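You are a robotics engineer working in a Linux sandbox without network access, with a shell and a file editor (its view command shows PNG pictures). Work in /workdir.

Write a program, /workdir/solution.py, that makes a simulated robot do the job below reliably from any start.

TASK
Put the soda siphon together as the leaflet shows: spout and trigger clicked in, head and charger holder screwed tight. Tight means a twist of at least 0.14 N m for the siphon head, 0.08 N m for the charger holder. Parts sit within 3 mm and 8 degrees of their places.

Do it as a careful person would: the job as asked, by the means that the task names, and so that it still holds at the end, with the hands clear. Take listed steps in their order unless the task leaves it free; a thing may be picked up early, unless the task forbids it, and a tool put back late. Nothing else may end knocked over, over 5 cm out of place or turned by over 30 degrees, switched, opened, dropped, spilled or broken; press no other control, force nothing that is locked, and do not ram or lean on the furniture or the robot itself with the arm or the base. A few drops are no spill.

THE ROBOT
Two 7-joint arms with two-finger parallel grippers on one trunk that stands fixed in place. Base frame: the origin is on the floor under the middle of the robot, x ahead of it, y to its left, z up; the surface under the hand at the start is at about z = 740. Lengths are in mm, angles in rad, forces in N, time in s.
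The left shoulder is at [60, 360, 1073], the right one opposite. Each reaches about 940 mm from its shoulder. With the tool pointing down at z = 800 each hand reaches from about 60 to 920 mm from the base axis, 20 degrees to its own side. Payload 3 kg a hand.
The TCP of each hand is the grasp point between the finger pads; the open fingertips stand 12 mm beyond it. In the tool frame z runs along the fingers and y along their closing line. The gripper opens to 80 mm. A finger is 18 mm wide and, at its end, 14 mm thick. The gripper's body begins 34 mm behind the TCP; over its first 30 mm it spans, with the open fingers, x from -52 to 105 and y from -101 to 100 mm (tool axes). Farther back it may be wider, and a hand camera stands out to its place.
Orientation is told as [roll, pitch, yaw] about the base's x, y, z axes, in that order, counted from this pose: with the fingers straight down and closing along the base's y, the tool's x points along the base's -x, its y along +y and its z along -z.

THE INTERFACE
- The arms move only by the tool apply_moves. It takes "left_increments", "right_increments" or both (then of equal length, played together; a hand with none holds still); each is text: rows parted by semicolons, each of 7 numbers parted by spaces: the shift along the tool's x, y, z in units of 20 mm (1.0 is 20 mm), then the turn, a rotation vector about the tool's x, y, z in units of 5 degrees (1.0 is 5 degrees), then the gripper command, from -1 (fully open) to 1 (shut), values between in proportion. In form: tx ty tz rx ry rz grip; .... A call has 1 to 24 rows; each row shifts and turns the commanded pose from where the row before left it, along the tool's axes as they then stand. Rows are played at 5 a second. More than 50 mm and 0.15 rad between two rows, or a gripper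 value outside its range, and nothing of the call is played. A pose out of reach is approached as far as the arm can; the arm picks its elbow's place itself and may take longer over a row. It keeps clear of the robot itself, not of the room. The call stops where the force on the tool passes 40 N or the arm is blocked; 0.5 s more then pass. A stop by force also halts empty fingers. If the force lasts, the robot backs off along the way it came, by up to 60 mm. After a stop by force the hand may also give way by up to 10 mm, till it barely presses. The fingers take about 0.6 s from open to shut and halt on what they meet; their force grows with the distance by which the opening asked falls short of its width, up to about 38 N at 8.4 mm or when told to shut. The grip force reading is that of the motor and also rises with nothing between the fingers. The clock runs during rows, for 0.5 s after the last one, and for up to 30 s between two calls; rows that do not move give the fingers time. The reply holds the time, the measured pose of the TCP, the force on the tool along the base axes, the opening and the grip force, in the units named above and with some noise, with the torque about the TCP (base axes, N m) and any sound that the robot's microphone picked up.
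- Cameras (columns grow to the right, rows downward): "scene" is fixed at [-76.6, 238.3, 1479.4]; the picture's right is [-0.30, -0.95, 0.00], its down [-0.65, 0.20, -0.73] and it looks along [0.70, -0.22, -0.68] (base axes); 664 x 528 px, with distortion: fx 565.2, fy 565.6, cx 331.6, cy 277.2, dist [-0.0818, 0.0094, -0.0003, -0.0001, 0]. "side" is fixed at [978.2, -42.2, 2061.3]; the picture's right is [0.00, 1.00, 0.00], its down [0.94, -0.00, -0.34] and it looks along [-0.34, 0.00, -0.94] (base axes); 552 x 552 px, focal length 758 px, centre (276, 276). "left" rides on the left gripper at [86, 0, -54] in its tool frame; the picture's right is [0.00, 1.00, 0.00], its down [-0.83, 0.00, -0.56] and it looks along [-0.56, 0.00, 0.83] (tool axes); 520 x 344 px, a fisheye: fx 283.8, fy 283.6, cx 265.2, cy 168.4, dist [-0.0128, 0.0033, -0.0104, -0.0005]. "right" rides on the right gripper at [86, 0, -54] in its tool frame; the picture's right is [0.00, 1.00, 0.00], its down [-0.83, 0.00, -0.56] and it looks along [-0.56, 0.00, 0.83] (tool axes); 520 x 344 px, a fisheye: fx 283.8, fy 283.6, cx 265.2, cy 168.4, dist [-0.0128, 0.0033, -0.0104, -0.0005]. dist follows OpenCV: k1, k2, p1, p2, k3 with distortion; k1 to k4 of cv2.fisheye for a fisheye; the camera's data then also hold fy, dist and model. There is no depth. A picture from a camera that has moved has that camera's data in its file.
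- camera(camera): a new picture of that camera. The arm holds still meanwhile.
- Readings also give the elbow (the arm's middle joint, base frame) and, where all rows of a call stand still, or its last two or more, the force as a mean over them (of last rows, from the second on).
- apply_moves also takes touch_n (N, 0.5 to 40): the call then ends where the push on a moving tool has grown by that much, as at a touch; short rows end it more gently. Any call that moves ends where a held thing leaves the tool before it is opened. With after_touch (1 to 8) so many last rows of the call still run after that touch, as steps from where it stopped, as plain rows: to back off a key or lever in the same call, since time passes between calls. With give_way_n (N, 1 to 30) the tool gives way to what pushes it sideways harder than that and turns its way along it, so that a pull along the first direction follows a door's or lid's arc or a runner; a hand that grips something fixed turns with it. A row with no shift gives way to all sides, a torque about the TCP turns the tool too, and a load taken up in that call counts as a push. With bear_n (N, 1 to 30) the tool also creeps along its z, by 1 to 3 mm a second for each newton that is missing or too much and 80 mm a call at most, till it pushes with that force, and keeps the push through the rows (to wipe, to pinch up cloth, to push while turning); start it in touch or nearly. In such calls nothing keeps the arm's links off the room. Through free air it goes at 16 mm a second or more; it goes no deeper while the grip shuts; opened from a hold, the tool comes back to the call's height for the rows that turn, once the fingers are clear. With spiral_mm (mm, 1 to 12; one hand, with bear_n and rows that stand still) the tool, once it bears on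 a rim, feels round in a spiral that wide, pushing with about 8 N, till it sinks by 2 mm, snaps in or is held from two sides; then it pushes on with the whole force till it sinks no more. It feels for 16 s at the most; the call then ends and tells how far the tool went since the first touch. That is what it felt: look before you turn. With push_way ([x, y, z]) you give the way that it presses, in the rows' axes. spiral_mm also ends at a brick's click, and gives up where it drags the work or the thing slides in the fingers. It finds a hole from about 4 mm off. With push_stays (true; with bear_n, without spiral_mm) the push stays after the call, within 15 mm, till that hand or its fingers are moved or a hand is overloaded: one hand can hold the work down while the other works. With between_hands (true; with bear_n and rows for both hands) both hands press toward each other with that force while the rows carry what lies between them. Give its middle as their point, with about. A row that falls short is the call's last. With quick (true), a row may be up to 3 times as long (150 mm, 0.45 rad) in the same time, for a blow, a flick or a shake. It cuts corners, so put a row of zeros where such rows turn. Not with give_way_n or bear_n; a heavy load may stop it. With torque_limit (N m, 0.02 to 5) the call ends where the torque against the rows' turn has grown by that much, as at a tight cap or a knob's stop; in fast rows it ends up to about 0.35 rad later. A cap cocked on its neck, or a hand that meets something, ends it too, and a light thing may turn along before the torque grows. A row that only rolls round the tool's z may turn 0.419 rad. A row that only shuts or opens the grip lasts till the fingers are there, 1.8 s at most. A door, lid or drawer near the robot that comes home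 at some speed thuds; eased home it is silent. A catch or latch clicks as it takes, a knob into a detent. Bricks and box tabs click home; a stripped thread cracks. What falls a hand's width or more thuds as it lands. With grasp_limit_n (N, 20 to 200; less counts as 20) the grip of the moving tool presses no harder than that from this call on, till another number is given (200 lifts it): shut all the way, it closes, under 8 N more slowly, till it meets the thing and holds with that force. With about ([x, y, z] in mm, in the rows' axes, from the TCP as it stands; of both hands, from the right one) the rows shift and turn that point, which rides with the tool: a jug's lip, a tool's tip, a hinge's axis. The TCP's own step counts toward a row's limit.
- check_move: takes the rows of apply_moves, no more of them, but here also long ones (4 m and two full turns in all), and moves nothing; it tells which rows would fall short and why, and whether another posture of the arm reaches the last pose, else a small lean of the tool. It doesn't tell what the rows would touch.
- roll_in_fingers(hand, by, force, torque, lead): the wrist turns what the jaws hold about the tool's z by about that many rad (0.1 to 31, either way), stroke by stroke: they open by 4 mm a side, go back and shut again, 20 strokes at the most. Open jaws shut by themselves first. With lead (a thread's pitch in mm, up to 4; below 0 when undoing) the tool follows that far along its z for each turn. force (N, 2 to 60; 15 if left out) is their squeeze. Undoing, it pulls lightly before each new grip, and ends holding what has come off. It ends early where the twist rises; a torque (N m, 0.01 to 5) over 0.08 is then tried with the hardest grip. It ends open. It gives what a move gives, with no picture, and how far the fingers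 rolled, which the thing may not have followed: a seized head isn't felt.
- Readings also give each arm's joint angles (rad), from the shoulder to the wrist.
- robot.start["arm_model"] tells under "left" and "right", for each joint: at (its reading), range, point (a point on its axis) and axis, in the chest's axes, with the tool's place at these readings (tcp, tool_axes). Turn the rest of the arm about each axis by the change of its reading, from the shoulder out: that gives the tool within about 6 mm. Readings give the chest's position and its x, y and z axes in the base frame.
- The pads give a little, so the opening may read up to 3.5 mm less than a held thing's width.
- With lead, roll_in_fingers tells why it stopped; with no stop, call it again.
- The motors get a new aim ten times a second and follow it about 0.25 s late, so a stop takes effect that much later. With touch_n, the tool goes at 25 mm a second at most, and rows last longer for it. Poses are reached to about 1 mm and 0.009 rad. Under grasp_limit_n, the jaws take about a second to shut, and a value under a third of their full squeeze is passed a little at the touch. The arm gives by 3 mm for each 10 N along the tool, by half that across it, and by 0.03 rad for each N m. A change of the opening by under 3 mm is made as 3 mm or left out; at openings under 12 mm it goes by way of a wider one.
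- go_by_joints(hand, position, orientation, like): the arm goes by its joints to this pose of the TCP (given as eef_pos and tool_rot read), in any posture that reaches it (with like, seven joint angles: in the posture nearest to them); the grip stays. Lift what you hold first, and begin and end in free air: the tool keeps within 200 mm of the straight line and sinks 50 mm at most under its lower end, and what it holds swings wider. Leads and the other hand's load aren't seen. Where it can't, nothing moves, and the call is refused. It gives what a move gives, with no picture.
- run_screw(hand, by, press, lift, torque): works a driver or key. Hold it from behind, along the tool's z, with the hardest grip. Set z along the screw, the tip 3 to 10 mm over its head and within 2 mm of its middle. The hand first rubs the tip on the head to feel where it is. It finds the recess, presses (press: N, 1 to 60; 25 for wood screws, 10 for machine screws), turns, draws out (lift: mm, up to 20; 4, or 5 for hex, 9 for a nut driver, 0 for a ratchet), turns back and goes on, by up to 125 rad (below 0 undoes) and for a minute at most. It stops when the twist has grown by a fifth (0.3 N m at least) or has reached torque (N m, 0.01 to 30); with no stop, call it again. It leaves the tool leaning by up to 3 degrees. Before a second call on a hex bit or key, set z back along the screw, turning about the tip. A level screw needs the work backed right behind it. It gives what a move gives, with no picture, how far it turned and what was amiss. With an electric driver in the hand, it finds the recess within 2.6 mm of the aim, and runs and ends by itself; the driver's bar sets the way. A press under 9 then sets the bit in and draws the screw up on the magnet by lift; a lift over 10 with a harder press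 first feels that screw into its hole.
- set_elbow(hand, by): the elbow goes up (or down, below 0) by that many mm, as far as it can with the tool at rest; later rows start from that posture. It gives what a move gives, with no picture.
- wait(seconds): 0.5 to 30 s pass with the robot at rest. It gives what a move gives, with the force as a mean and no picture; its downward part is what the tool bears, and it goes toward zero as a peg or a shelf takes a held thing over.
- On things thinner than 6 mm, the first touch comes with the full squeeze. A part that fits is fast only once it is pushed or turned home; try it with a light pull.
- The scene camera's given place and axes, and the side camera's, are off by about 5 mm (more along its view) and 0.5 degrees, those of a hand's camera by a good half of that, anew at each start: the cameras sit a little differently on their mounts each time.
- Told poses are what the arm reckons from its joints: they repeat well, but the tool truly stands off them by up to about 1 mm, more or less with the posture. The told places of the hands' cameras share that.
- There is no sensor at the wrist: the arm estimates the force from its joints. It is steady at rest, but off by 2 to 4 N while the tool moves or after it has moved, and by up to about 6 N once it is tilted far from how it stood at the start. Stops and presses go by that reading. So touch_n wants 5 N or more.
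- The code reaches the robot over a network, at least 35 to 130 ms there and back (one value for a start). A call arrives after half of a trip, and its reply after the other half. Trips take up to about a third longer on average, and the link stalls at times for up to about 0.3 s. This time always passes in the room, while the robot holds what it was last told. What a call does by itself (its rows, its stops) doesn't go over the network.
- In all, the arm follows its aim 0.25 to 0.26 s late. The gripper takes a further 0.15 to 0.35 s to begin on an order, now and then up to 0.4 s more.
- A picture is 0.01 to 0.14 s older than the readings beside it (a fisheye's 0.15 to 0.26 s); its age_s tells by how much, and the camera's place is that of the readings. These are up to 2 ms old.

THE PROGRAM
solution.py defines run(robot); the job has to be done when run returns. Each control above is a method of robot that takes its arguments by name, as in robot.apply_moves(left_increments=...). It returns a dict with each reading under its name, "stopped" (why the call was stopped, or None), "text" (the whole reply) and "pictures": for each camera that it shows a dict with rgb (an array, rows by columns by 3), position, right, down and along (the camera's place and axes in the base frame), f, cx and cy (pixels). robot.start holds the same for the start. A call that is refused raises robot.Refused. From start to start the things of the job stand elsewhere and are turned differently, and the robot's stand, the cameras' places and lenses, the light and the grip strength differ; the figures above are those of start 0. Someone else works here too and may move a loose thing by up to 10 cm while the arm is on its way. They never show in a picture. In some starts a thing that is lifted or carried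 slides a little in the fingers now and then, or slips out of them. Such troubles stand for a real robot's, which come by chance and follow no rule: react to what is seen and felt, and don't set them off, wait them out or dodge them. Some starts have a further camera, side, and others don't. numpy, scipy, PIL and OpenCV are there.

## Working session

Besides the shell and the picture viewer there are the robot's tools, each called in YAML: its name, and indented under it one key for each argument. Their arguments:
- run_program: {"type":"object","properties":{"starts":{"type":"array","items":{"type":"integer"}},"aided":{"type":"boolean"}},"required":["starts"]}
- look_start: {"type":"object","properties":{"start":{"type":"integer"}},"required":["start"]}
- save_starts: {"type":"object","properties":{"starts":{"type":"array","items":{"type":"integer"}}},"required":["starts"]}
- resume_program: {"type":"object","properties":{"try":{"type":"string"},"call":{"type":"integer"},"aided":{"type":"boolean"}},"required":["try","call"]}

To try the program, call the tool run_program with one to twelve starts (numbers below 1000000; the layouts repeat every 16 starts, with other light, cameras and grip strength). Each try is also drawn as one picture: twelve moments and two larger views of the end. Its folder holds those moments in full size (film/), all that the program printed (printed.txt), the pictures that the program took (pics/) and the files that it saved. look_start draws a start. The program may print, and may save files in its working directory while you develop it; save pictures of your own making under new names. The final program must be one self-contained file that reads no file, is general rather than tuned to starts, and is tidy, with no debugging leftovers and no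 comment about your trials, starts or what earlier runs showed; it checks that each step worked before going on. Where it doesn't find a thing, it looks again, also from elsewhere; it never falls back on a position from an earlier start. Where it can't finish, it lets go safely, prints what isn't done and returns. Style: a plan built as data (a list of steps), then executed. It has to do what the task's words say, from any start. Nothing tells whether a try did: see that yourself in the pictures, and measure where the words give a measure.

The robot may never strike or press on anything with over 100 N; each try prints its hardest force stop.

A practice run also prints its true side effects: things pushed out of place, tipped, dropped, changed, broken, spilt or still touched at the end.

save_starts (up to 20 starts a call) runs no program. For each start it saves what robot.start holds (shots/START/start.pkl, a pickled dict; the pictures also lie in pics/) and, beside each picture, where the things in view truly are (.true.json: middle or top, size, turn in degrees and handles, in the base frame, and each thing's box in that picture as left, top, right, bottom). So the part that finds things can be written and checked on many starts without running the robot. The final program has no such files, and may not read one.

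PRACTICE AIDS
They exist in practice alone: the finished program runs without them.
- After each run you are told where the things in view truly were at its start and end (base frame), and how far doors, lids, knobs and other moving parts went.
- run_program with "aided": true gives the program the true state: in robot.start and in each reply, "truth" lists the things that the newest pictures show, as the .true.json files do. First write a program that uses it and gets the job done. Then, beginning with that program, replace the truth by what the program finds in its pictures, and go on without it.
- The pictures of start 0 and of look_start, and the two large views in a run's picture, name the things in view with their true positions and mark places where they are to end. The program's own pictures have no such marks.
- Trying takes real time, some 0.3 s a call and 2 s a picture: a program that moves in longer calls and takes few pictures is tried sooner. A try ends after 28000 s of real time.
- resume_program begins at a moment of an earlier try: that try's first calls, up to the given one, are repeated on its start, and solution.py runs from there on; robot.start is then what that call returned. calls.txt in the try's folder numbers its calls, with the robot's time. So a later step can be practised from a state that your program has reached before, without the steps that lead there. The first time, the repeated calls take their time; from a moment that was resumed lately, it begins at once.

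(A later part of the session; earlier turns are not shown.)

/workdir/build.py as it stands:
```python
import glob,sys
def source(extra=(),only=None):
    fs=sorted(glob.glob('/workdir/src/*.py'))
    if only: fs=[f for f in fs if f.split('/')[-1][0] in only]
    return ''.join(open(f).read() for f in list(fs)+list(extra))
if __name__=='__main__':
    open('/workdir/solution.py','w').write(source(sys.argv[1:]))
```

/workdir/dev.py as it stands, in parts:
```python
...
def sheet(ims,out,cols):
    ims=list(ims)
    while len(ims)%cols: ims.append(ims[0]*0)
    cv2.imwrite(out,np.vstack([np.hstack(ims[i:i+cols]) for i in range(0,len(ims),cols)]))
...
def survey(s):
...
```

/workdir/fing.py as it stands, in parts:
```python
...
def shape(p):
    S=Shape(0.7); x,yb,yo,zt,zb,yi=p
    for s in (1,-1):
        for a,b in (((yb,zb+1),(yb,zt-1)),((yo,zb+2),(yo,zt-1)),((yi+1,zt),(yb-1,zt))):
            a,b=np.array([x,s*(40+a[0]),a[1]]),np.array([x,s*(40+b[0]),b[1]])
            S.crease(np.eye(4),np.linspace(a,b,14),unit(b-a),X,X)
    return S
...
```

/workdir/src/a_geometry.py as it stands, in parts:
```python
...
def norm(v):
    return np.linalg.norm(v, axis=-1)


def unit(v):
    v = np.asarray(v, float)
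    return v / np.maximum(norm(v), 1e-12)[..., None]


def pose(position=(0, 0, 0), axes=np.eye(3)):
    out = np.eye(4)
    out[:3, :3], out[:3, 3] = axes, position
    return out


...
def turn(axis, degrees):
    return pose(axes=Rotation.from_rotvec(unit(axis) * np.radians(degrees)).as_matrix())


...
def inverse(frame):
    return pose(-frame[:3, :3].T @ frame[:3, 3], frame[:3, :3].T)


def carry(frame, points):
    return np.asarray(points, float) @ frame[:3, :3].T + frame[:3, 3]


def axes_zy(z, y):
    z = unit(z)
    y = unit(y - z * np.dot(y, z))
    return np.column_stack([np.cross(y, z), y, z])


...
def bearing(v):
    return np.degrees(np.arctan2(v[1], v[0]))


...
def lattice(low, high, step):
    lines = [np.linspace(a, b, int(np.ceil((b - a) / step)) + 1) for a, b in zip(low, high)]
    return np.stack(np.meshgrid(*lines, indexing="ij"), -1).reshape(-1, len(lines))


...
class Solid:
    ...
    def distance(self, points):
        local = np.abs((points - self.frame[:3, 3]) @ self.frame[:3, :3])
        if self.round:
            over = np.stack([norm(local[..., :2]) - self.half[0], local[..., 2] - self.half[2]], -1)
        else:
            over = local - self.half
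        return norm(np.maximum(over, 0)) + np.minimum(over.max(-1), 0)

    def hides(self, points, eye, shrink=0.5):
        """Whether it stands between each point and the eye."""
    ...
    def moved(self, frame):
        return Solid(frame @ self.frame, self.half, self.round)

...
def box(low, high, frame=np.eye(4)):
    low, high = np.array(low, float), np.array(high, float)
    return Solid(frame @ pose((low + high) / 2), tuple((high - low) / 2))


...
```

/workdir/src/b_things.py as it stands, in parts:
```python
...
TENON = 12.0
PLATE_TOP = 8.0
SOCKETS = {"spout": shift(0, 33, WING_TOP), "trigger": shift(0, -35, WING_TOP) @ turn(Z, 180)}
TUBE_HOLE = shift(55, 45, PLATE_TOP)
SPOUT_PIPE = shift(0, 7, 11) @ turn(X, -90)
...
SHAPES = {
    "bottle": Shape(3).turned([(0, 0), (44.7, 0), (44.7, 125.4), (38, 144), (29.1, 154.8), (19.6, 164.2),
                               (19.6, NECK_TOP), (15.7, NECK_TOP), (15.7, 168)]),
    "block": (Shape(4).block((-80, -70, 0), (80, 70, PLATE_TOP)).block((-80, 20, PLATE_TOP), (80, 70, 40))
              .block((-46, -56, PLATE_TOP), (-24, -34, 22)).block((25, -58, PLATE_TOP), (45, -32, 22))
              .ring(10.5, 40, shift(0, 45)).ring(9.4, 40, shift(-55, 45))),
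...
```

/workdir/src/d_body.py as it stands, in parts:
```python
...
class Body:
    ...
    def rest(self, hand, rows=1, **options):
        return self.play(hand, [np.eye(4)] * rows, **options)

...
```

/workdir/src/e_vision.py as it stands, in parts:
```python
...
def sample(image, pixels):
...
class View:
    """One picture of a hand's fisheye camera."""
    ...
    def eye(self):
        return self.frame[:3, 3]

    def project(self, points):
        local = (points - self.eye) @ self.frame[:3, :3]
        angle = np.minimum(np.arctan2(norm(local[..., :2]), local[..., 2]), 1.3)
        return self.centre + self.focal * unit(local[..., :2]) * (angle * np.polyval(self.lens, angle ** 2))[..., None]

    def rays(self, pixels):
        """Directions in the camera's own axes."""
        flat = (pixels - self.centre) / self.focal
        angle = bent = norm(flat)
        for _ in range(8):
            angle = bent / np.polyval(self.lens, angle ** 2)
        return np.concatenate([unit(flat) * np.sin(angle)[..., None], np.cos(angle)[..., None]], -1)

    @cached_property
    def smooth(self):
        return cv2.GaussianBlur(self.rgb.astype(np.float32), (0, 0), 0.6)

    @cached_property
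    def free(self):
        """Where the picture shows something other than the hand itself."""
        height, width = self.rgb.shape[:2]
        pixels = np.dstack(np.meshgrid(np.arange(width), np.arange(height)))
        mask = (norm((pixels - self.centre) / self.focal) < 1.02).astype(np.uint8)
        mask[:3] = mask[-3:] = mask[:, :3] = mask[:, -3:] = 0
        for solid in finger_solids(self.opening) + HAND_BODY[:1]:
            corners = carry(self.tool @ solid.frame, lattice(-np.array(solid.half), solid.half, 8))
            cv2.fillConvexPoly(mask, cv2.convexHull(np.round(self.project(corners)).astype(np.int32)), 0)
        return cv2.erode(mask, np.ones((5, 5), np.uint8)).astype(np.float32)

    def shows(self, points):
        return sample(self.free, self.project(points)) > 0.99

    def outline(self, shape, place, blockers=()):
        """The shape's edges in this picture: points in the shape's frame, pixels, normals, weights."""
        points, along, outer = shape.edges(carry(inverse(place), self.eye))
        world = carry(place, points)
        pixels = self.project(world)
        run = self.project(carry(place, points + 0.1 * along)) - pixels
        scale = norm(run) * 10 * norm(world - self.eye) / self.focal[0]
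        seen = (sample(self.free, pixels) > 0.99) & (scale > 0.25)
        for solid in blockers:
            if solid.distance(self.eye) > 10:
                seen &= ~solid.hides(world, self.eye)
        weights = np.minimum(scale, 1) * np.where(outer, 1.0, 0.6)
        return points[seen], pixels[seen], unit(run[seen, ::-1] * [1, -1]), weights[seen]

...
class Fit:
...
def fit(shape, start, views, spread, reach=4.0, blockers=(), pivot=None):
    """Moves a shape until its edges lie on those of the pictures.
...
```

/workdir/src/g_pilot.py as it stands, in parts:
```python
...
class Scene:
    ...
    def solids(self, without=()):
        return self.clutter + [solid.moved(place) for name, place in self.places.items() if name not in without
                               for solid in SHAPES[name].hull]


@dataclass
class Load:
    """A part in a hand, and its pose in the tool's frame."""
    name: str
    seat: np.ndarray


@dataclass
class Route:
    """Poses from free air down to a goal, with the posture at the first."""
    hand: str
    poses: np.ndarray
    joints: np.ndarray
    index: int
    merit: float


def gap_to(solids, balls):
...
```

View /workdir/v/or1.png

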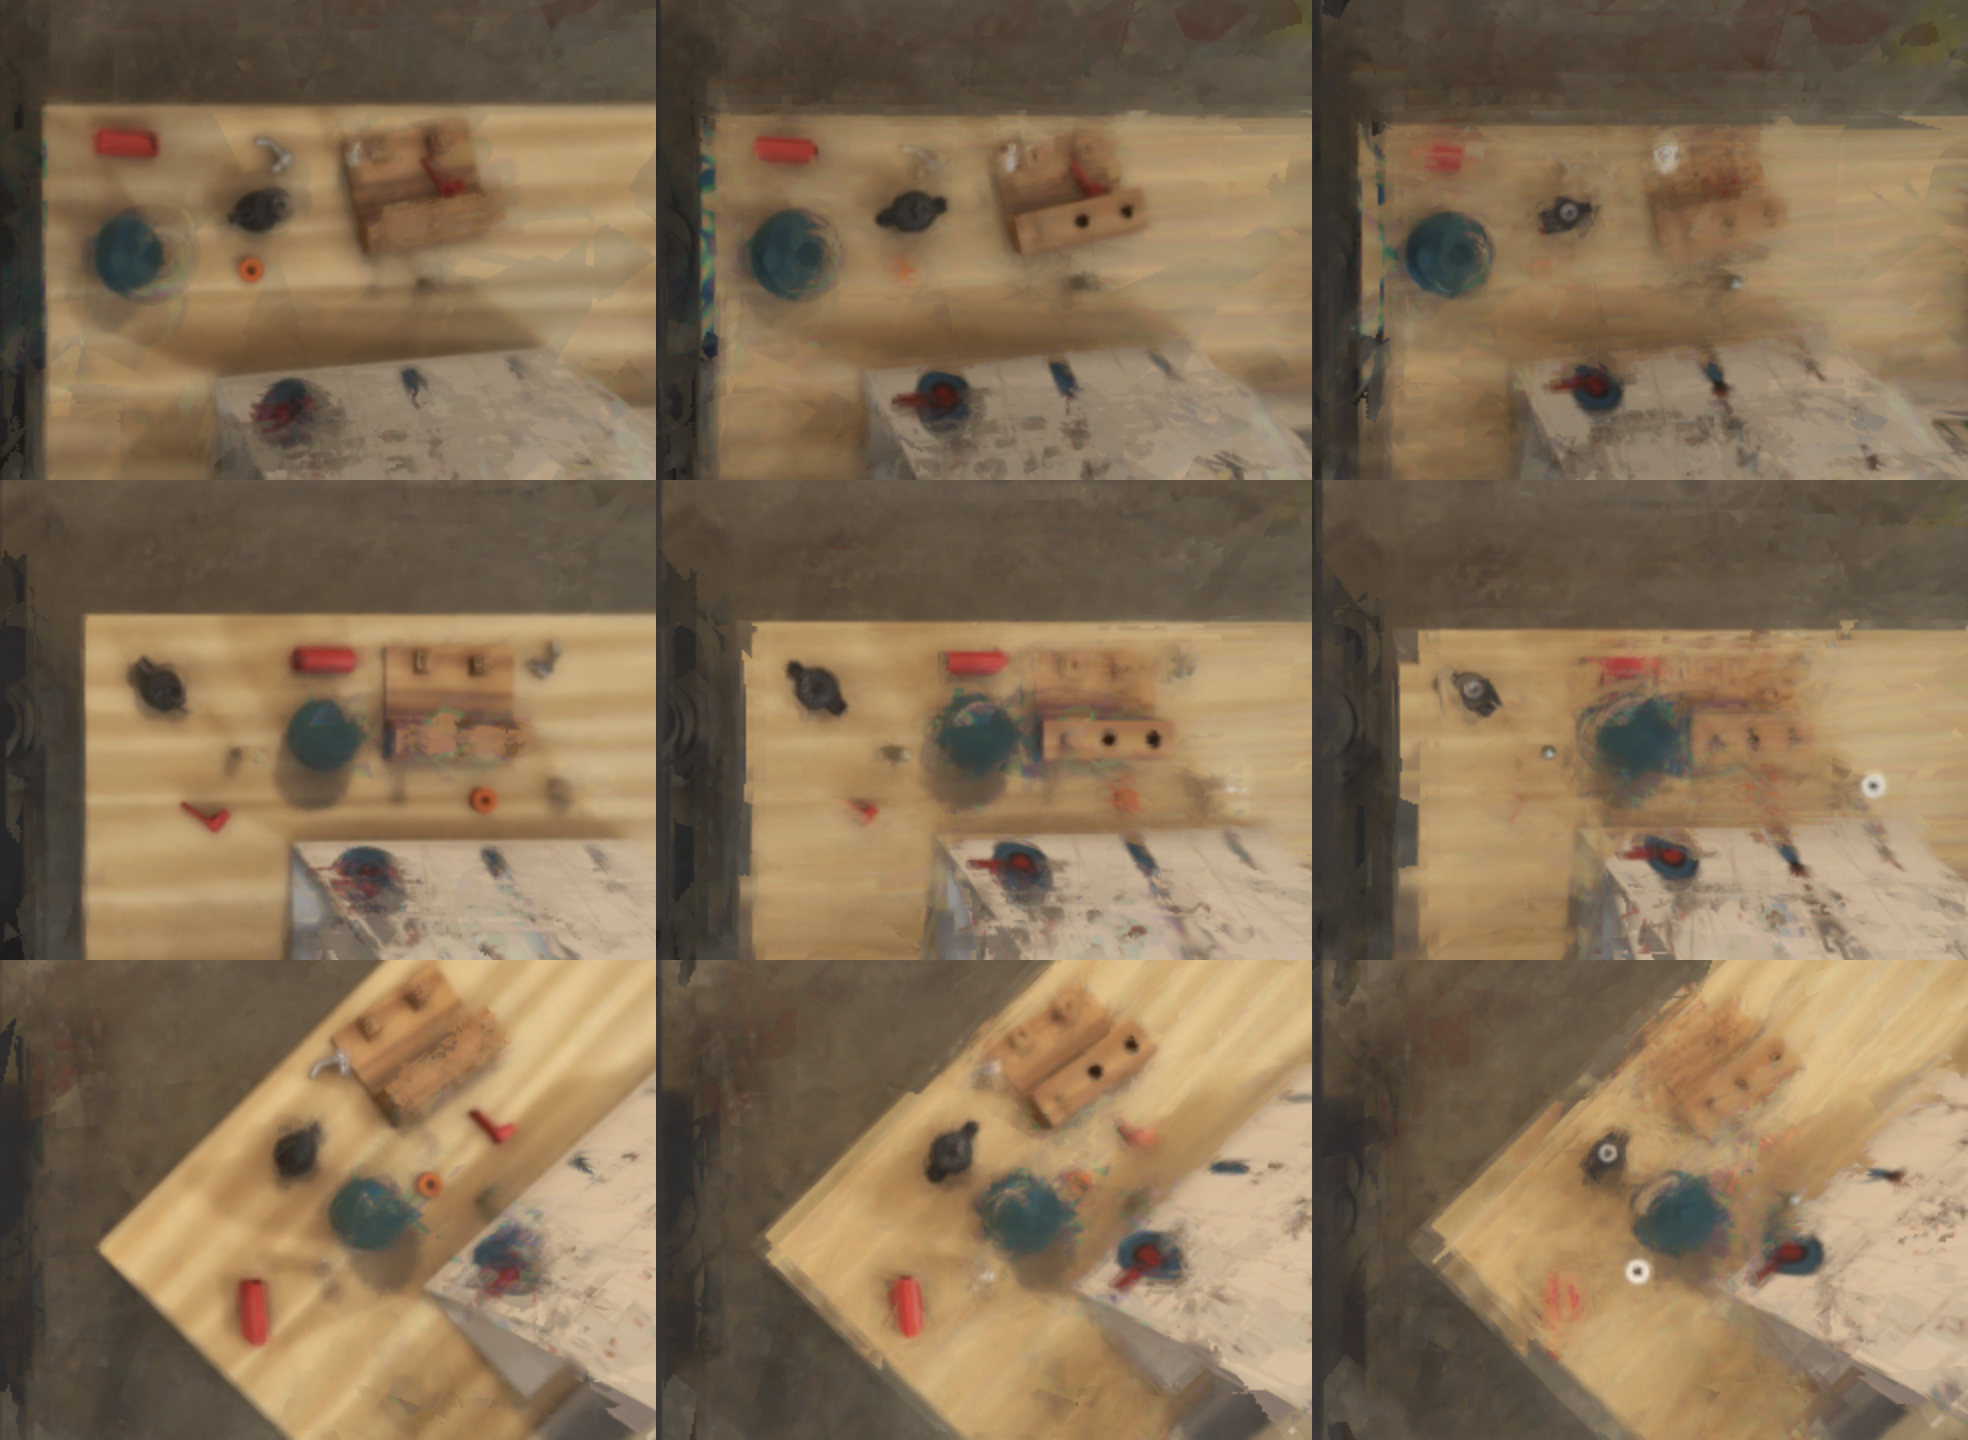

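```bash
cd /workdir && cat > sp1.py <<'E'
from dev import *
ims=[]
for s in (16,19,23,28,30,26):
    V,T,sp=survey(s)
    n=np.array([len(x) for x in cKDTree(sp).query_ball_point(sp,4)])
    im=np.full((480,560,3),255,np.uint8); f=lambda p:(int((p[0]-100)*0.45),int((720-p[1])*0.33))
    for k,t in T.items():
        F=pose(t['centre'])@turn(Z,t['yaw']); h=np.array(t['size'])/2
        cv2.polylines(im,[np.array([f(carry(F,(a*h[0],b*h[1],0))) for a,b in((1,1),(1,-1),(-1,-1),(-1,1))])],True,(0,200,0),1)
    for p,c in zip(sp,n):
        if p[2]>700:
            col=cv2.applyColorMap(np.uint8([[np.clip((p[2]-730)*0.8,0,255)]]),cv2.COLORMAP_JET)[0,0].tolist()
            cv2.circle(im,f(p),2 if c>=3 else 1,col if c>=3 else (160,160,160),-1)
    cv2.putText(im,f'{s} {np.sum(n>=3)} hi {np.sum((sp[:,2]>1015)&(n>=3))} {np.sum((sp[:,2]>1015)&(n>=2))}',(5,15),0,0.5,(0,0,0)); ims.append(im)
    z=sp[(n>=3)&(abs(sp[:,2]-740)<12),2]; print(s,len(z),np.histogram(z,np.arange(732,752,2))[0])
sheet(ims,'v/sp1.png',3)
E
python3 sp1.py
```

```text
16 304 [ 7  9 31 50 84 36 23 18 24]
19 400 [12 31 57 90 59 28 21 40 37]
23 402 [ 7 11 56 64 59 41 29 44 54]
28 378 [11 21 37 68 76 46 34 26 31]
30 199 [ 8 18 28 35 29 25 20 18 10]
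26 554 [  6  25  61 127 148  77  40  32  17]
```

View /workdir/v/sp1.png

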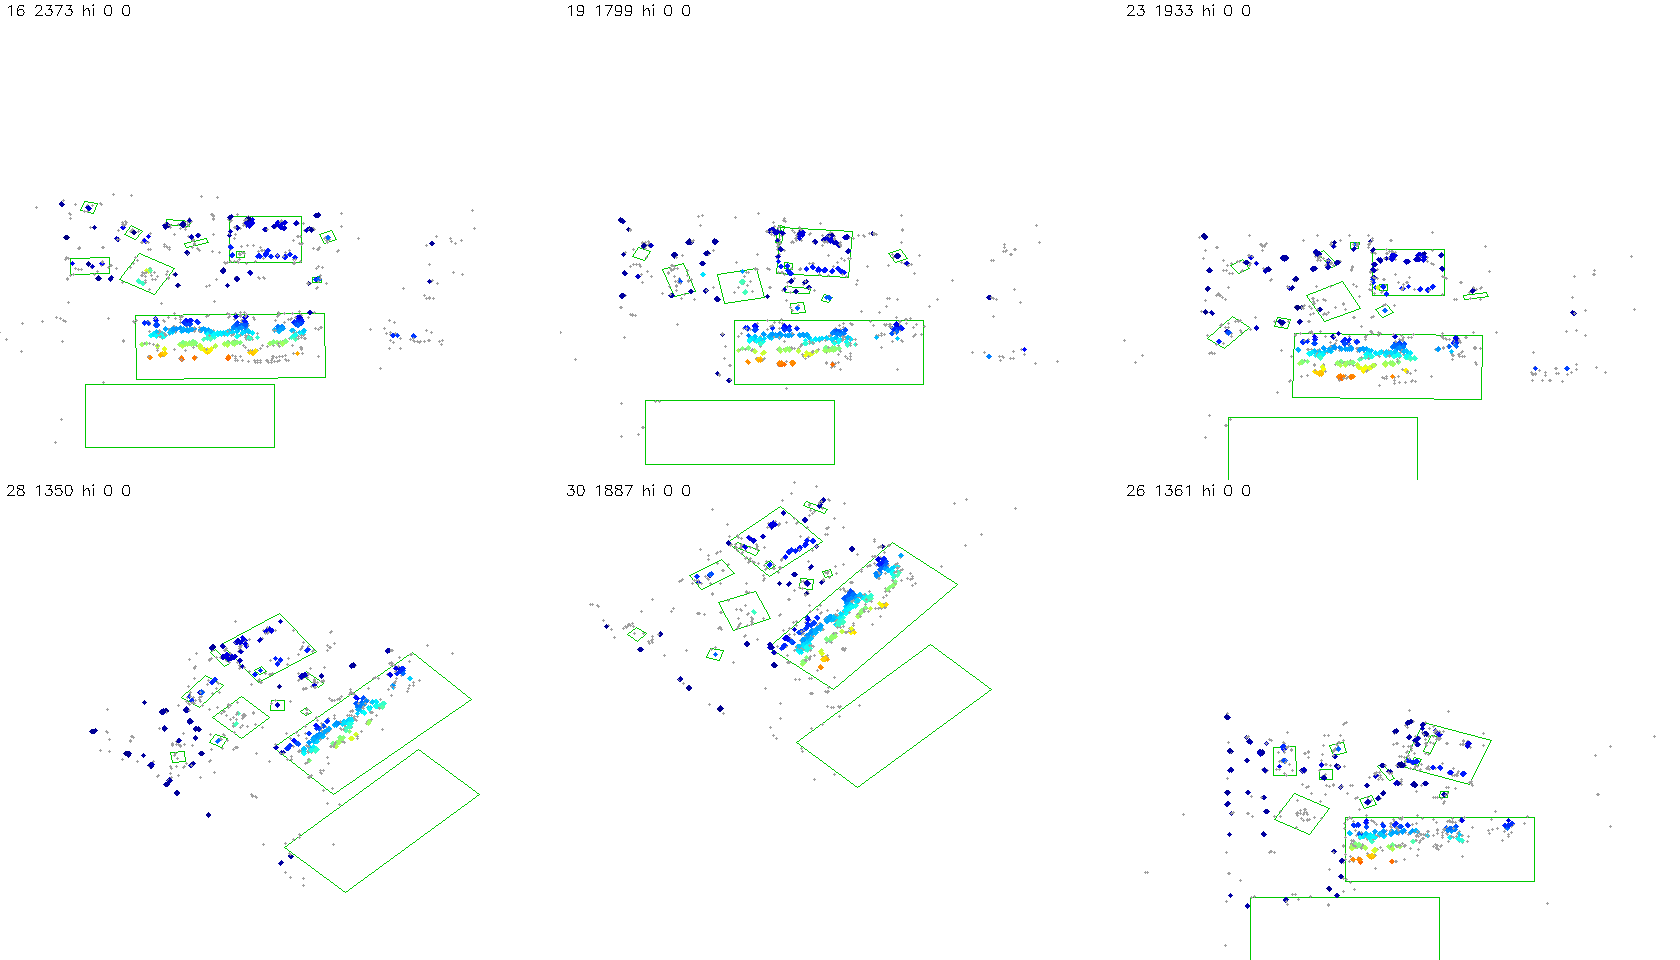

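```bash
cd /workdir && python3 - <<'E'
import re
s=open('src/e_vision.py').read()
s=s.replace('''    def shows(self, points):
        return sample(self.free, self.project(points)) > 0.99
''','''    @cached_property
    def grain(self):
        """The edges' strength from 0 to 1, as a vector at twice the angle of their normal."""
        logs = np.log(self.smooth + 20)
        dx, dy = (cv2.Sobel(logs, cv2.CV_32F, k, 1 - k) / 8 for k in (1, 0))
        field = np.dstack([np.sum(dx * dx - dy * dy, 2), np.sum(2 * dx * dy, 2)])
        return field / (norm(field)[..., None] + 0.05 ** 2) * self.free[..., None]

    @cached_property
    def looks(self):
        """For each pixel: redness, yellowness, brightness against the picture's, and edges round it."""
        red, green, blue = np.log(self.smooth + 8).transpose(2, 0, 1)
        return np.dstack([red - green, green - blue, red - np.percentile(red, 75).astype(np.float32),
                          cv2.GaussianBlur(norm(self.grain), (0, 0), 2.0)])

    def shows(self, points, blockers=()):
        seen = sample(self.free, self.project(points)) > 0.99
        for solid in blockers:
            if solid.distance(self.eye) > 10:
                seen &= ~solid.hides(points, self.eye)
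        return seen
''')
s=s.replace('''        seen = (sample(self.free, pixels) > 0.99) & (scale > 0.25)
        for solid in blockers:
            if solid.distance(self.eye) > 10:
                seen &= ~solid.hides(world, self.eye)
''','''        seen = self.shows(world, blockers) & (scale > 0.25)
''')
open('src/e_vision.py','w').write(s)
E
cat > cd1.py <<'E'
from dev import *
ANY=(-9,9)
PAINT={'bottle':[(-9,-0.12),ANY,ANY,ANY],'seal':[(0.5,9),(0.36,9),ANY,ANY],'holder':[(0.58,9),(-9,0.32),ANY,ANY],'trigger':[(0.55,9),(-9,0.32),ANY,ANY],
'head':[(-0.1,0.2),(-9,0.2),(-9,-0.6),ANY],'sleeve':[(-0.1,0.14),(-9,0.2),(0.0,9),ANY],'spout':[(-0.1,0.27),ANY,(-0.7,9),(0.5,9)],'charger':[(-0.1,0.27),ANY,(-0.9,9),(0.45,9)],'block':[(0.31,0.55),(0.25,0.6),ANY,ANY]}
Hs={'bottle':(60,110),'seal':(5,9),'holder':(15,25),'trigger':(8,14),'head':(20,38),'sleeve':(35,62),'spout':(8,14),'charger':(33,58),'block':(10,30)}
Rs={'bottle':25,'seal':8,'holder':12,'trigger':9,'head':14,'sleeve':7,'spout':9,'charger':5,'block':40}
def like(looks,n):
    lo,hi=np.array(PAINT[n],np.float32).T; w=np.array([0.08,0.08,0.2,0.25],np.float32)
    return np.prod(np.clip(0.5+np.minimum(looks-lo,hi-looks)/w/2,0,1),-1)
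def cands(V,n,lo,hi,step=4):
    g=np.stack(np.meshgrid(np.arange(lo[0],hi[0],step),np.arange(lo[1],hi[1],step)),-1); A=0;B=1.0
    for v in V:
        im=np.dstack([like(v.looks,n)*v.free,v.free])
        for z in Hs[n]:
            a=sample(im,v.project(np.dstack([g,np.full(g.shape[:2],740+z)]).astype(np.float32))); A=A+a[...,0]; B=B+a[...,1]
    M=(A/B).astype(np.float32); r=Rs[n]/step
    M=ndimage.gaussian_filter(M,r*0.7)-0.8*ndimage.gaussian_filter(M,r*2.5)
    pk=np.argwhere(M==ndimage.maximum_filter(M,int(max(r,3)*2)*2+1)); val=M[tuple(pk.T)]; o=np.argsort(-val)[:60]
    return g[tuple(pk[o].T)],val[o]
for s in range(16,32):
    V,T,sp=survey(s); y=T['bottle']['centre'][1]; t=time.time(); out=[]
    for n in PAINT:
        c,val=cands(V[2:],n,(180,y-400),(1000,y+400)); d=norm(c-T[n]['centre'][:2]); k=np.flatnonzero(d<(25 if n!='block' else 45))
        out.append(f"{n[:3]} {k[0]}/{d[k[0]]:.0f}/{val[k[0]]/val[0]:.1f}" if len(k) else f'{n[:3]} NONE')
    print(s,round(time.time()-t,1),' | '.join(out))
E
python3 cd1.py
```

```text
16 5.6 bot 0/1/1.0 | sea 0/4/1.0 | hol 0/18/1.0 | tri 0/18/1.0 | hea 0/20/1.0 | sle 0/12/1.0 | spo 0/16/1.0 | cha 1/6/1.0 | blo 0/15/1.0
17 6.6 bot 0/2/1.0 | sea 0/3/1.0 | hol 0/19/1.0 | tri 0/17/1.0 | hea 0/11/1.0 | sle 0/14/1.0 | spo 0/14/1.0 | cha 1/8/0.9 | blo 0/9/1.0
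18 5.9 bot 0/1/1.0 | sea 0/4/1.0 | hol 0/16/1.0 | tri 2/23/0.8 | hea 0/11/1.0 | sle 0/11/1.0 | spo 0/17/1.0 | cha 0/6/1.0 | blo 0/14/1.0
19 6.1 bot 0/4/1.0 | sea 0/4/1.0 | hol 0/16/1.0 | tri 2/21/0.7 | hea 0/14/1.0 | sle 0/9/1.0 | spo 0/20/1.0 | cha 0/4/1.0 | blo 0/12/1.0
20 5.5 bot 0/4/1.0 | sea 0/4/1.0 | hol 0/22/1.0 | tri 2/19/0.9 | hea 1/8/0.9 | sle 0/8/1.0 | spo 0/20/1.0 | cha 1/6/1.0 | blo 0/15/1.0
21 6.5 bot 0/2/1.0 | sea 0/4/1.0 | hol 0/21/1.0 | tri 2/21/0.7 | hea 0/7/1.0 | sle 0/15/1.0 | spo 0/18/1.0 | cha 2/9/0.9 | blo 0/27/1.0
22 5.1 bot 0/7/1.0 | sea 0/2/1.0 | hol 0/15/1.0 | tri 2/18/0.9 | hea 0/9/1.0 | sle 0/11/1.0 | spo 0/11/1.0 | cha 0/6/1.0 | blo 0/30/1.0
23 5.3 bot 0/7/1.0 | sea 0/5/1.0 | hol 0/15/1.0 | tri 2/19/0.8 | hea 0/4/1.0 | sle 0/9/1.0 | spo 0/12/1.0 | cha 1/6/0.9 | blo 0/13/1.0
24 5.8 bot 0/10/1.0 | sea 0/2/1.0 | hol 0/20/1.0 | tri 2/18/1.0 | hea 0/16/1.0 | sle 0/12/1.0 | spo 0/15/1.0 | cha 2/8/1.0 | blo 0/7/1.0
25 5.9 bot 0/10/1.0 | sea 0/1/1.0 | hol 0/13/1.0 | tri 2/21/0.6 | hea 0/5/1.0 | sle 0/9/1.0 | spo 0/19/1.0 | cha 1/8/1.0 | blo 0/22/1.0
26 5.8 bot 0/0/1.0 | sea 0/5/1.0 | hol 0/16/1.0 | tri 2/10/0.5 | hea 0/11/1.0 | sle 0/10/1.0 | spo 0/21/1.0 | cha 2/9/0.9 | blo NONE
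27 5.8 bot 0/1/1.0 | sea 0/6/1.0 | hol 0/15/1.0 | tri 2/17/0.9 | hea 1/13/1.0 | sle 0/11/1.0 | spo 0/6/1.0 | cha 1/6/0.9 | blo 0/20/1.0
28 6.3 bot 0/6/1.0 | sea 0/3/1.0 | hol 0/13/1.0 | tri 2/18/0.8 | hea 1/11/1.0 | sle 0/9/1.0 | spo 0/19/1.0 | cha 4/4/0.9 | blo 0/42/1.0
29 5.7 bot 0/8/1.0 | sea 0/1/1.0 | hol 0/23/1.0 | tri 0/18/1.0 | hea 0/12/1.0 | sle 0/12/1.0 | spo 0/24/1.0 | cha 1/6/0.9 | blo 0/12/1.0
30 5.4 bot 0/2/1.0 | sea 0/4/1.0 | hol 0/16/1.0 | tri 2/22/0.9 | hea 0/6/1.0 | sle 0/8/1.0 | spo 0/4/1.0 | cha 1/6/0.9 | blo 0/10/1.0
31 5.8 bot 0/2/1.0 | sea 0/3/1.0 | hol 0/14/1.0 | tri 2/17/1.0 | hea 0/14/1.0 | sle 0/15/1.0 | spo 0/16/1.0 | cha 0/3/1.0 | blo 0/6/1.0
```

```bash
cd /workdir && python3 - <<'E'
from dev import *
from scipy.spatial import ConvexHull
# stable rests from the hulls (for the table of rests)
for n in ('sleeve','tube','head','spout','trigger','charger','holder'):
    S=SHAPES[n]; P=S.creases[:,0]; lo,hi=P.min(0),P.max(0); g=lattice(lo,hi,1.0); inside=np.zeros(len(g),bool)
    for s in S.hull: inside|=s.distance(g)<0
    com=g[inside].mean(0); Hh=ConvexHull(P); Q=P[Hh.vertices]-com
    D=unit(np.random.default_rng(0).normal(size=(3000,3)))
    for it in range(400):
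        k=(D@Q.T).argmin(1); q=Q[k]; gr=-q-np.sum(-q*D,1)[:,None]*D; D=unit(D-unit(gr)*0.02*(1-it/400))
    if n in('sleeve','tube','charger','holder'): D=np.column_stack([norm(D[:,:2]),0*D[:,0],D[:,2]])
    left=np.ones(len(D),bool); out=[]
    while left.any():
        d=D[left][0]; m=left&(D@d>0.985); d=unit(D[m].mean(0)); out.append((round(m.mean(),2),d.round(3).tolist(),round(-(Q@d).min(),1))); left&=~m
    print(n,com.round(1),[(float(a),b,float(c)) for a,b,c in sorted(out,reverse=True) if a>=0.01])
E
```

```text
sleeve [ 0.   0.  32.3] [(0.93, [0.996, 0.0, 0.085], 12.6), (0.04, [0.0, 0.0, -1.0], 30.7), (0.02, [0.0, 0.0, 1.0], 32.3)]
tube [ -0.   0. 105.] [(1.0, [1.0, 0.0, 0.026], 7.2)]
head [ 0.  -0.  23.7] [(0.16, [0.0, -0.0, 1.0], 23.7), (0.12, [-0.924, 0.381, 0.012], 24.7), (0.11, [0.917, 0.399, 0.012], 24.7), (0.11, [0.917, -0.399, 0.012], 24.7), (0.11, [-0.916, -0.4, 0.013], 24.7), (0.05, [-0.706, 0.245, -0.664], 29.4), (0.04, [0.705, -0.249, -0.664], 29.5), (0.04, [-0.701, -0.26, -0.664], 29.5), (0.04, [-0.993, -0.118, 0.013], 24.7), (0.03, [0.998, -0.066, 0.013], 24.7), (0.03, [0.699, 0.265, -0.664], 29.4), (0.02, [0.982, 0.186, 0.012], 24.7), (0.02, [0.023, -0.797, 0.603], 33.8), (0.02, [0.009, -0.414, -0.91], 33.8), (0.02, [0.0, -0.0, -1.0], 32.3), (0.01, [0.971, -0.239, 0.012], 24.7), (0.01, [0.74, 0.09, -0.667], 29.5), (0.01, [-0.0, 1.0, 0.0], 45.2), (0.01, [-0.0, -1.0, 0.0], 41.2), (0.01, [-0.007, 0.372, -0.928], 33.9), (0.01, [-0.01, 0.729, 0.684], 34.0), (0.01, [-0.747, -0.019, -0.665], 29.5), (0.01, [-0.996, 0.086, 0.012], 24.7)]
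spout [-0.   8.5  6.1] [(0.34, [0.996, -0.087, 0.001], 6.4), (0.33, [-0.996, -0.087, 0.0], 6.4), (0.16, [0.0, -0.362, -0.932], 9.1), (0.09, [0.0, 1.0, 0.0], 15.1), (0.04, [0.002, -0.235, 0.972], 16.3)]
trigger [-0.1 10.1 10.9] [(0.32, [0.998, -0.018, 0.065], 7.1), (0.31, [-0.998, -0.017, 0.065], 7.2), (0.16, [0.002, 0.167, -0.986], 8.8), (0.07, [0.0, -0.643, 0.766], 14.8), (0.06, [0.0, 1.0, -0.0], 17.4), (0.01, [0.949, 0.066, -0.307], 9.1), (0.01, [-0.707, 0.129, -0.695], 11.0), (0.01, [-0.908, 0.083, -0.41], 9.8), (0.01, [-0.911, -0.197, 0.363], 9.8)]
charger [ 0.  -0.  35.3] [(0.99, [1.0, 0.0, -0.0], 8.9)]
holder [ 0. -0. 38.] [(0.95, [1.0, 0.0, -0.0], 14.8), (0.04, [0.0, 0.0, 1.0], 38.0), (0.02, [0.0, 0.0, -1.0], 37.0)]
```

```bash
cd /workdir && python3 - <<'E'
s=open('src/b_things.py').read()
s+='''
ROUND = ("bottle", "sleeve", "seal", "tube", "charger", "holder")

# Which way is up, in a thing's own axes: as it is laid out, and as it may lie after a fall.
USUAL_RESTS = dict.fromkeys(SHAPES, [Z]) | {
    "spout": [(side, -0.085, 0) for side in (-1, 1)],
    "trigger": [(side, -0.015, 0.075) for side in (-1, 1)],
    "tube": [(1, 0, 0.026)],
    "holder": [X],
}
FALLEN_RESTS = dict.fromkeys(SHAPES, []) | {
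    "sleeve": [(1, 0, 0.085), -Z],
    "head": [-Z] + [(x * a, y * b, z) for x, y, z in ((0.92, 0.39, 0), (0.7, 0.255, -0.664))
                    for a in (-1, 1) for b in (-1, 1)],
    "spout": [(0, -0.362, -0.932), Y],
    "trigger": [(0, 0.167, -0.986), (0, -0.643, 0.766)],
    "charger": [X],
    "holder": [Z, -Z],
}

# The ranges of View.looks on each thing.
ANY = (-9, 9)
RED = [(0.56, 9), (-9, 0.32), ANY, ANY]
STEEL = [(-0.1, 0.27), ANY, (-0.8, 9), (0.48, 9)]
PAINTS = {
    "bottle": [(-9, -0.12), ANY, ANY, ANY],
    "block": [(0.31, 0.55), (0.25, 0.6), ANY, ANY],
    "sleeve": [(-0.1, 0.14), (-9, 0.2), (0, 9), ANY],
    "seal": [(0.5, 9), (0.36, 9), ANY, ANY],
    "tube": [(-0.1, 0.2), (-9, 0.28), ANY, (0.4, 9)],
    "head": [(-0.1, 0.2), (-9, 0.2), (-9, -0.6), ANY],
    "spout": STEEL, "trigger": RED, "charger": STEEL, "holder": RED,
}
PAINT_BLUR = (0.16, 0.16, 0.4, 0.5)
'''
open('src/b_things.py','w').write(s)
s=open('src/b_shapes.py').read()
s=s.replace('''    @cached_property
    def middle(self):
        return (self.creases[:, 0].min(0) + self.creases[:, 0].max(0)) / 2
''','''    @cached_property
    def points(self):
        return self.creases[:, 0]

    @cached_property
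    def middle(self):
        return (self.points.min(0) + self.points.max(0)) / 2

    @cached_property
    def size(self):
        return np.ptp(self.points, axis=0)

    def resting(self, up):
        """Its pose on the plane z = 0 with the given side up and its middle over the origin."""
        axes = axes_zy(up, Y if abs(up[1]) < 0.8 else X).T
        return pose(np.r_[-(axes @ self.middle)[:2], -(self.points @ axes[2]).min()], axes)
''')
open('src/b_shapes.py','w').write(s)
E
cat > src/f_finder.py <<'E'


# ---------------------------------------------------------------- finding things in pictures

FOUND = 0.42


def paint(name, looks):
    """How much some pixels look like the thing, from 0 to 1."""
    low, high = np.array(PAINTS[name], np.float32).T
    return np.prod(np.clip(0.5 + np.minimum(looks - low, high - looks) / np.float32(PAINT_BLUR), 0, 1), -1)


def likely_spots(name, rest, views, middle, radius):
    """The places round a middle where the pictures agree on the thing's colour, best first."""
    shape, step = SHAPES[name], 4.0
    line = np.arange(-radius, radius + step, step)
    spots = (middle + np.dstack([*np.meshgrid(line, line), np.zeros((len(line),) * 2)])).astype(np.float32)
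    top = carry(rest, shape.points)[:, 2].max()
    total = np.zeros(spots.shape[:2] + (2,)) + [0, 1]
    for view in views:
        image = np.dstack([paint(name, view.looks) * view.free, view.free])
        for height in (0.5 * top, 0.85 * top):
            total += sample(image, view.project(spots + np.float32(height * Z)))
    agreed, width = total[..., 0] / total[..., 1], max(np.median(shape.size) / 4, 6) / step
    agreed = ndimage.gaussian_filter(agreed, 0.7 * width) - 0.8 * ndimage.gaussian_filter(agreed, 2.5 * width)
    peaks = (agreed == ndimage.maximum_filter(agreed, int(4 * max(width, 3)) + 1)) & (agreed > 0.15 * agreed.max())
    return spots[peaks][np.argsort(-agreed[peaks])].astype(float)


def nearest_views(views, point, blockers, count=8):
    showing = [view for view in views if view.shows(point[None], blockers)[0]]
    return sorted(showing, key=lambda view: norm(view.eye - point))[:count]


def slide(shape, starts, views, shifts, step, blockers):
    """Each start, shifted to where its outline matches the pictures best; the best of them first."""
    marks, totals = np.zeros((len(starts), len(shifts))), np.full(len(starts), 1.0)
    for view in views:
        blur = 0.35 * step * view.focal[0] / norm(view.eye - starts[0][:3, 3])
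        grain = cv2.GaussianBlur(view.grain, (0, 0), blur)
        for index, start in enumerate(starts):
            outline = view.outline(shape, start, blockers)
            points, pixels, normals, weights = (column[::max(1, len(column) // 60)] for column in outline)
            slopes = view.project(carry(start, points)[:, None] + np.eye(3)) - pixels[:, None]
            wanted = np.column_stack([normals[:, 0] ** 2 - normals[:, 1] ** 2, 2 * normals[:, 0] * normals[:, 1]])
            marks[index] += np.einsum("psk,pk->s", sample(grain, pixels[:, None] + shifts @ slopes),
                                      wanted * weights[:, None])
            totals[index] += weights.sum()
    return [pose(shifts[marks[k].argmax()]) @ starts[k] for k in np.argsort(-marks.max(1) / totals)]


def freedom(name, place, scene):
    """How far a loose thing may be off a guess: on the block it may be raised or lean."""
    spin = 0 if name in ROUND and abs(place[2, 2]) > 0.9 else 6
    if scene.on_block(name, place):
        return 3, 3, 4, 6, 6, max(spin, 1)
    return 3, 3, 0.3, 0, 0, spin


def examine(name, rests, spot, views, scene):
    """The best fit of a thing near a spot."""
    shape, blockers = SHAPES[name], scene.blockers(name)
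    views = nearest_views(views, spot + carry(rests[0], shape.middle), blockers)
    if len(views) < 2:
        return Fit(pose(spot), 0.0)
    radius = 10 + 0.4 * np.ptp(carry(rests[0], shape.points)[:, :2], axis=0).max()
    step = max(3.0, radius / 11)
    starts = [pose(spot) @ turn(Z, yaw) @ rest for rest in rests
              for yaw in ([0] if name in ROUND and abs(rest[2, 2]) > 0.9 else range(0, 360, 15))]
    shifts = lattice((-radius, -radius, 0), (radius, radius, 0), step)
    if any(scene.on_block(name, start) for start in starts):
        shifts = np.vstack([shifts, shifts + PLATE_TOP * Z])
    fits = [fit(shape, start, views, freedom(name, start, scene), 4.0, blockers)
            for start in slide(shape, starts, views[:5], shifts, step, blockers)[:4]]
    return max(fits, key=lambda found: found.score)


def find(name, views, scene, middle, radius, ups, tries=6):
    """Looks for a thing within a radius of a middle; gives its best fit."""
    best, rests = Fit(np.eye(4), 0.0), [SHAPES[name].resting(up) for up in ups]
    spots = likely_spots(name, rests[0], views, np.r_[middle[:2], scene.table], radius)
    for spot in [spot for spot in spots if scene.has_room(name, spot)][:tries]:
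        found = examine(name, rests, spot, views, scene)
        if getattr(sys,'V',0): print('    ',name,spot[:2],round(found.score,2),carry(found.place,SHAPES[name].middle))
        if found.score > best.score and scene.has_room(name, carry(found.place, SHAPES[name].middle)):
            best = found
        if best.score > 0.55 and not getattr(sys,'V',0):
            break
    return best


def find_table(spots, guess):
    """The height near a guess at which most spots lie."""
    heights = guess + np.arange(-25, 25, 0.5)
    return heights[np.exp(-0.5 * ((spots[:, 2] - heights[:, None]) / 2) ** 2).sum(1).argmax()]


def find_leaflet(spots, table):
    """Solids for the leaning leaflet and for the unseen room behind it."""
    spots = spots[spots[:, 2] > table + 15]
    if len(spots) < 50:
        return []
    corners = spots[np.random.default_rng(0).integers(len(spots), size=(400, 3))]
    normals = unit(np.cross(corners[:, 1] - corners[:, 0], corners[:, 2] - corners[:, 0]))
    near = np.abs(normals @ spots.T - np.sum(normals * corners[:, 0], 1)[:, None]) < 3
    sheet = spots[near[(near.sum(1) * (np.abs(np.abs(normals[:, 2]) - 0.5) < 0.35)).argmax()]]
    if len(sheet) < 50:
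        return []
    middle = sheet.mean(0)
    normal = np.linalg.svd(sheet - middle, full_matrices=False)[2][2]
    axes = axes_zy(normal * np.sign(normal[2]), Z)
    foot = middle - axes[:, 1] * (middle[2] - table) / axes[2, 1]
    ends = np.percentile((sheet - foot) @ axes[:, 0], (0.5, 99.5))
    far = norm(foot[:2] + np.outer(ends, axes[:2, 0])).argmax()
    low, high = ends + np.where(np.arange(2) == far, 300, 40) * (-1, 1)
    depth, height = LEAFLET_LENGTH * norm(axes[:2, 1]), LEAFLET_LENGTH * axes[2, 1]
    return [box((low, 0, -60), (high, LEAFLET_LENGTH, 1), pose(foot, axes)),
            box((-1000, depth, 0), (1000, 1000, height), pose(foot, axes_zy(Z, axes[:, 1])))]
E
python3 - <<'E'
s=open('/workdir/src/b_things.py').read()
s=s.replace("PLATE_TOP = 8.0\n","PLATE_TOP = 8.0\nLEAFLET_LENGTH = 310.0\n")
open('/workdir/src/b_things.py','w').write(s)
s=open('/workdir/src/g_pilot.py').read()
s=s.replace('''                               for solid in SHAPES[name].hull]
''','''                               for solid in SHAPES[name].hull]

    def blockers(self, *names):
        """The big things that may hide the named ones from a camera."""
        return self.clutter[:1] + [solid.moved(self.places[name]) for name in ("bottle", "block", "head")
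                                   if name in self.places and name not in names for solid in SHAPES[name].core
                                   if min(solid.half) > 5]

    def on_block(self, name, place):
        """Whether a part lies over the drying block's plate."""
        if name in ("block", "bottle") or "block" not in self.places:
            return False
        points = carry(inverse(self.places["block"]) @ place, SHAPES[name].points)
        return bool(np.all(np.abs(points[:, :2]) < SHAPES["block"].size[:2] / 2 + 2, 1).any())

    def has_room(self, name, spot):
        """Whether a thing could be at a spot, for all else that is known."""
        point = np.array([[spot[0], spot[1], self.table + 12]])
        return all(solid.distance(point)[0] > 0 for solid in self.solids([name, "block"]))
''',1)
open('/workdir/src/g_pilot.py','w').write(s)
E
cat > fd1.py <<'E'
from dev import *
sys.V=int(sys.argv[1]); ORDER=('bottle','block','head','holder','sleeve','seal','trigger','spout','charger')
for s in map(int,sys.argv[2:]):
    V,T,sp=survey(s); y=T['bottle']['centre'][1]; t=time.time(); out=[]
    sc=Scene(find_table(sp,740)); sc.clutter=find_leaflet(sp,sc.table); z=sc.table; sc.table=740.3
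    for n in ORDER:
        f=find(n,V[2:],sc,(580,y),420,USUAL_RESTS[n]); sc.places[n]=f.place
        if n=='block': sc.places['tube']=f.place@TUBE_HOLE
        P=carry(f.place,SHAPES[n].points); c=carry(f.place,SHAPES[n].middle); d=norm(c[:2]-T[n]['centre'][:2])
        dy=''
        if n in('head','spout','trigger','holder','block'):
            a=bearing(f.place[:3,{'holder':2,'spout':1,'trigger':1}.get(n,0)]); dy=f"/{(a-T[n]['yaw'])%360:.0f}"
        out.append(f"{n[:3]} {f.score:.2f}/{d:.0f}{dy}")
    pickle.dump((sc.places,[(k.frame,k.half) for k in sc.clutter]),open(f'v/scene{s}.pkl','wb'))
    print(s,round(time.time()-t),z,' | '.join(out),flush=True)
E
(python3 fd1.py 0 16 17 18 19 20 21 22 23 > /tmp/a.txt 2>&1 &  OMP_NUM_THREADS=1 python3 fd1.py 0 24 25 26 27 28 29 30 31 > /tmp/b.txt 2>&1; wait); cat /tmp/a.txt /tmp/b.txt
```

```text
16 23 740.5 bot 0.66/1 | blo 0.53/1/0 | hea 0.77/1/180 | hol 0.80/1/0 | sle 0.67/1 | sea 0.77/1 | tri 0.68/1/77 | spo 0.59/2/359 | cha 0.80/1
17 21 740.0 bot 0.63/0 | blo 0.51/1/360 | hea 0.72/1/180 | hol 0.75/0/1 | sle 0.68/0 | sea 0.75/1 | tri 0.65/1/76 | spo 0.67/2/359 | cha 0.71/1
18 17 740.5 bot 0.61/1 | blo 0.55/1/360 | hea 0.73/1/180 | hol 0.80/1/360 | sle 0.69/0 | sea 0.72/1 | tri 0.59/0/76 | spo 0.59/0/358 | cha 0.70/1
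19 16 739.0 bot 0.60/1 | blo 0.48/2/0 | hea 0.72/1/180 | hol 0.79/2/1 | sle 0.75/1 | sea 0.78/1 | tri 0.65/1/76 | spo 0.64/2/126 | cha 0.61/1
20 19 741.5 bot 0.61/0 | blo 0.50/1/360 | hea 0.71/1/179 | hol 0.78/0/360 | sle 0.69/0 | sea 0.71/0 | tri 0.60/1/76 | spo 0.63/0/3 | cha 0.78/1
21 26 762.5 bot 0.66/1 | blo 0.34/3/358 | hea 0.75/1/180 | hol 0.72/2/360 | sle 0.67/2 | sea 0.74/1 | tri 0.64/2/77 | spo 0.60/2/358 | cha 0.65/1
22 18 747.5 bot 0.64/1 | blo 0.53/2/360 | hea 0.75/1/181 | hol 0.76/1/360 | sle 0.71/1 | sea 0.74/1 | tri 0.69/1/76 | spo 0.65/4/356 | cha 0.67/2
23 16 739.5 bot 0.66/0 | blo 0.55/1/0 | hea 0.72/1/181 | hol 0.79/1/0 | sle 0.75/1 | sea 0.78/1 | tri 0.63/0/76 | spo 0.61/3/4 | cha 0.63/1
24 16 740.5 bot 0.72/1 | blo 0.53/1/0 | hea 0.75/0/180 | hol 0.81/0/0 | sle 0.70/0 | sea 0.79/0 | tri 0.62/1/76 | spo 0.62/2/358 | cha 0.75/0
25 23 741.5 bot 0.62/0 | blo 0.49/0/0 | hea 0.67/1/180 | hol 0.73/0/0 | sle 0.72/0 | sea 0.73/0 | tri 0.57/1/77 | spo 0.55/1/358 | cha 0.57/1
26 17 740.5 bot 0.63/1 | blo 0.56/1/0 | hea 0.72/1/179 | hol 0.76/1/0 | sle 0.70/1 | sea 0.75/1 | tri 0.62/1/77 | spo 0.60/2/358 | cha 0.71/1
27 28 740.5 bot 0.64/1 | blo 0.51/2/0 | hea 0.71/1/180 | hol 0.78/2/1 | sle 0.69/1 | sea 0.70/2 | tri 0.61/1/76 | spo 0.59/2/359 | cha 0.60/2
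28 21 740.5 bot 0.58/1 | blo 0.50/0/360 | hea 0.66/0/180 | hol 0.73/1/360 | sle 0.68/0 | sea 0.70/1 | tri 0.59/0/76 | spo 0.64/0/337 | cha 0.51/1
29 25 742.0 bot 0.58/1 | blo 0.50/1/360 | hea 0.68/0/180 | hol 0.75/0/0 | sle 0.65/1 | sea 0.70/1 | tri 0.67/1/76 | spo 0.76/436/154 | cha 0.65/0
30 17 740.5 bot 0.62/1 | blo 0.51/0/0 | hea 0.70/0/180 | hol 0.72/0/360 | sle 0.74/0 | sea 0.69/1 | tri 0.59/1/75 | spo 0.56/1/360 | cha 0.66/0
31 20 740.0 bot 0.63/1 | blo 0.55/1/0 | hea 0.73/1/180 | hol 0.81/1/360 | sle 0.67/1 | sea 0.73/0 | tri 0.62/0/76 | spo 0.70/2/359 | cha 0.64/0
```

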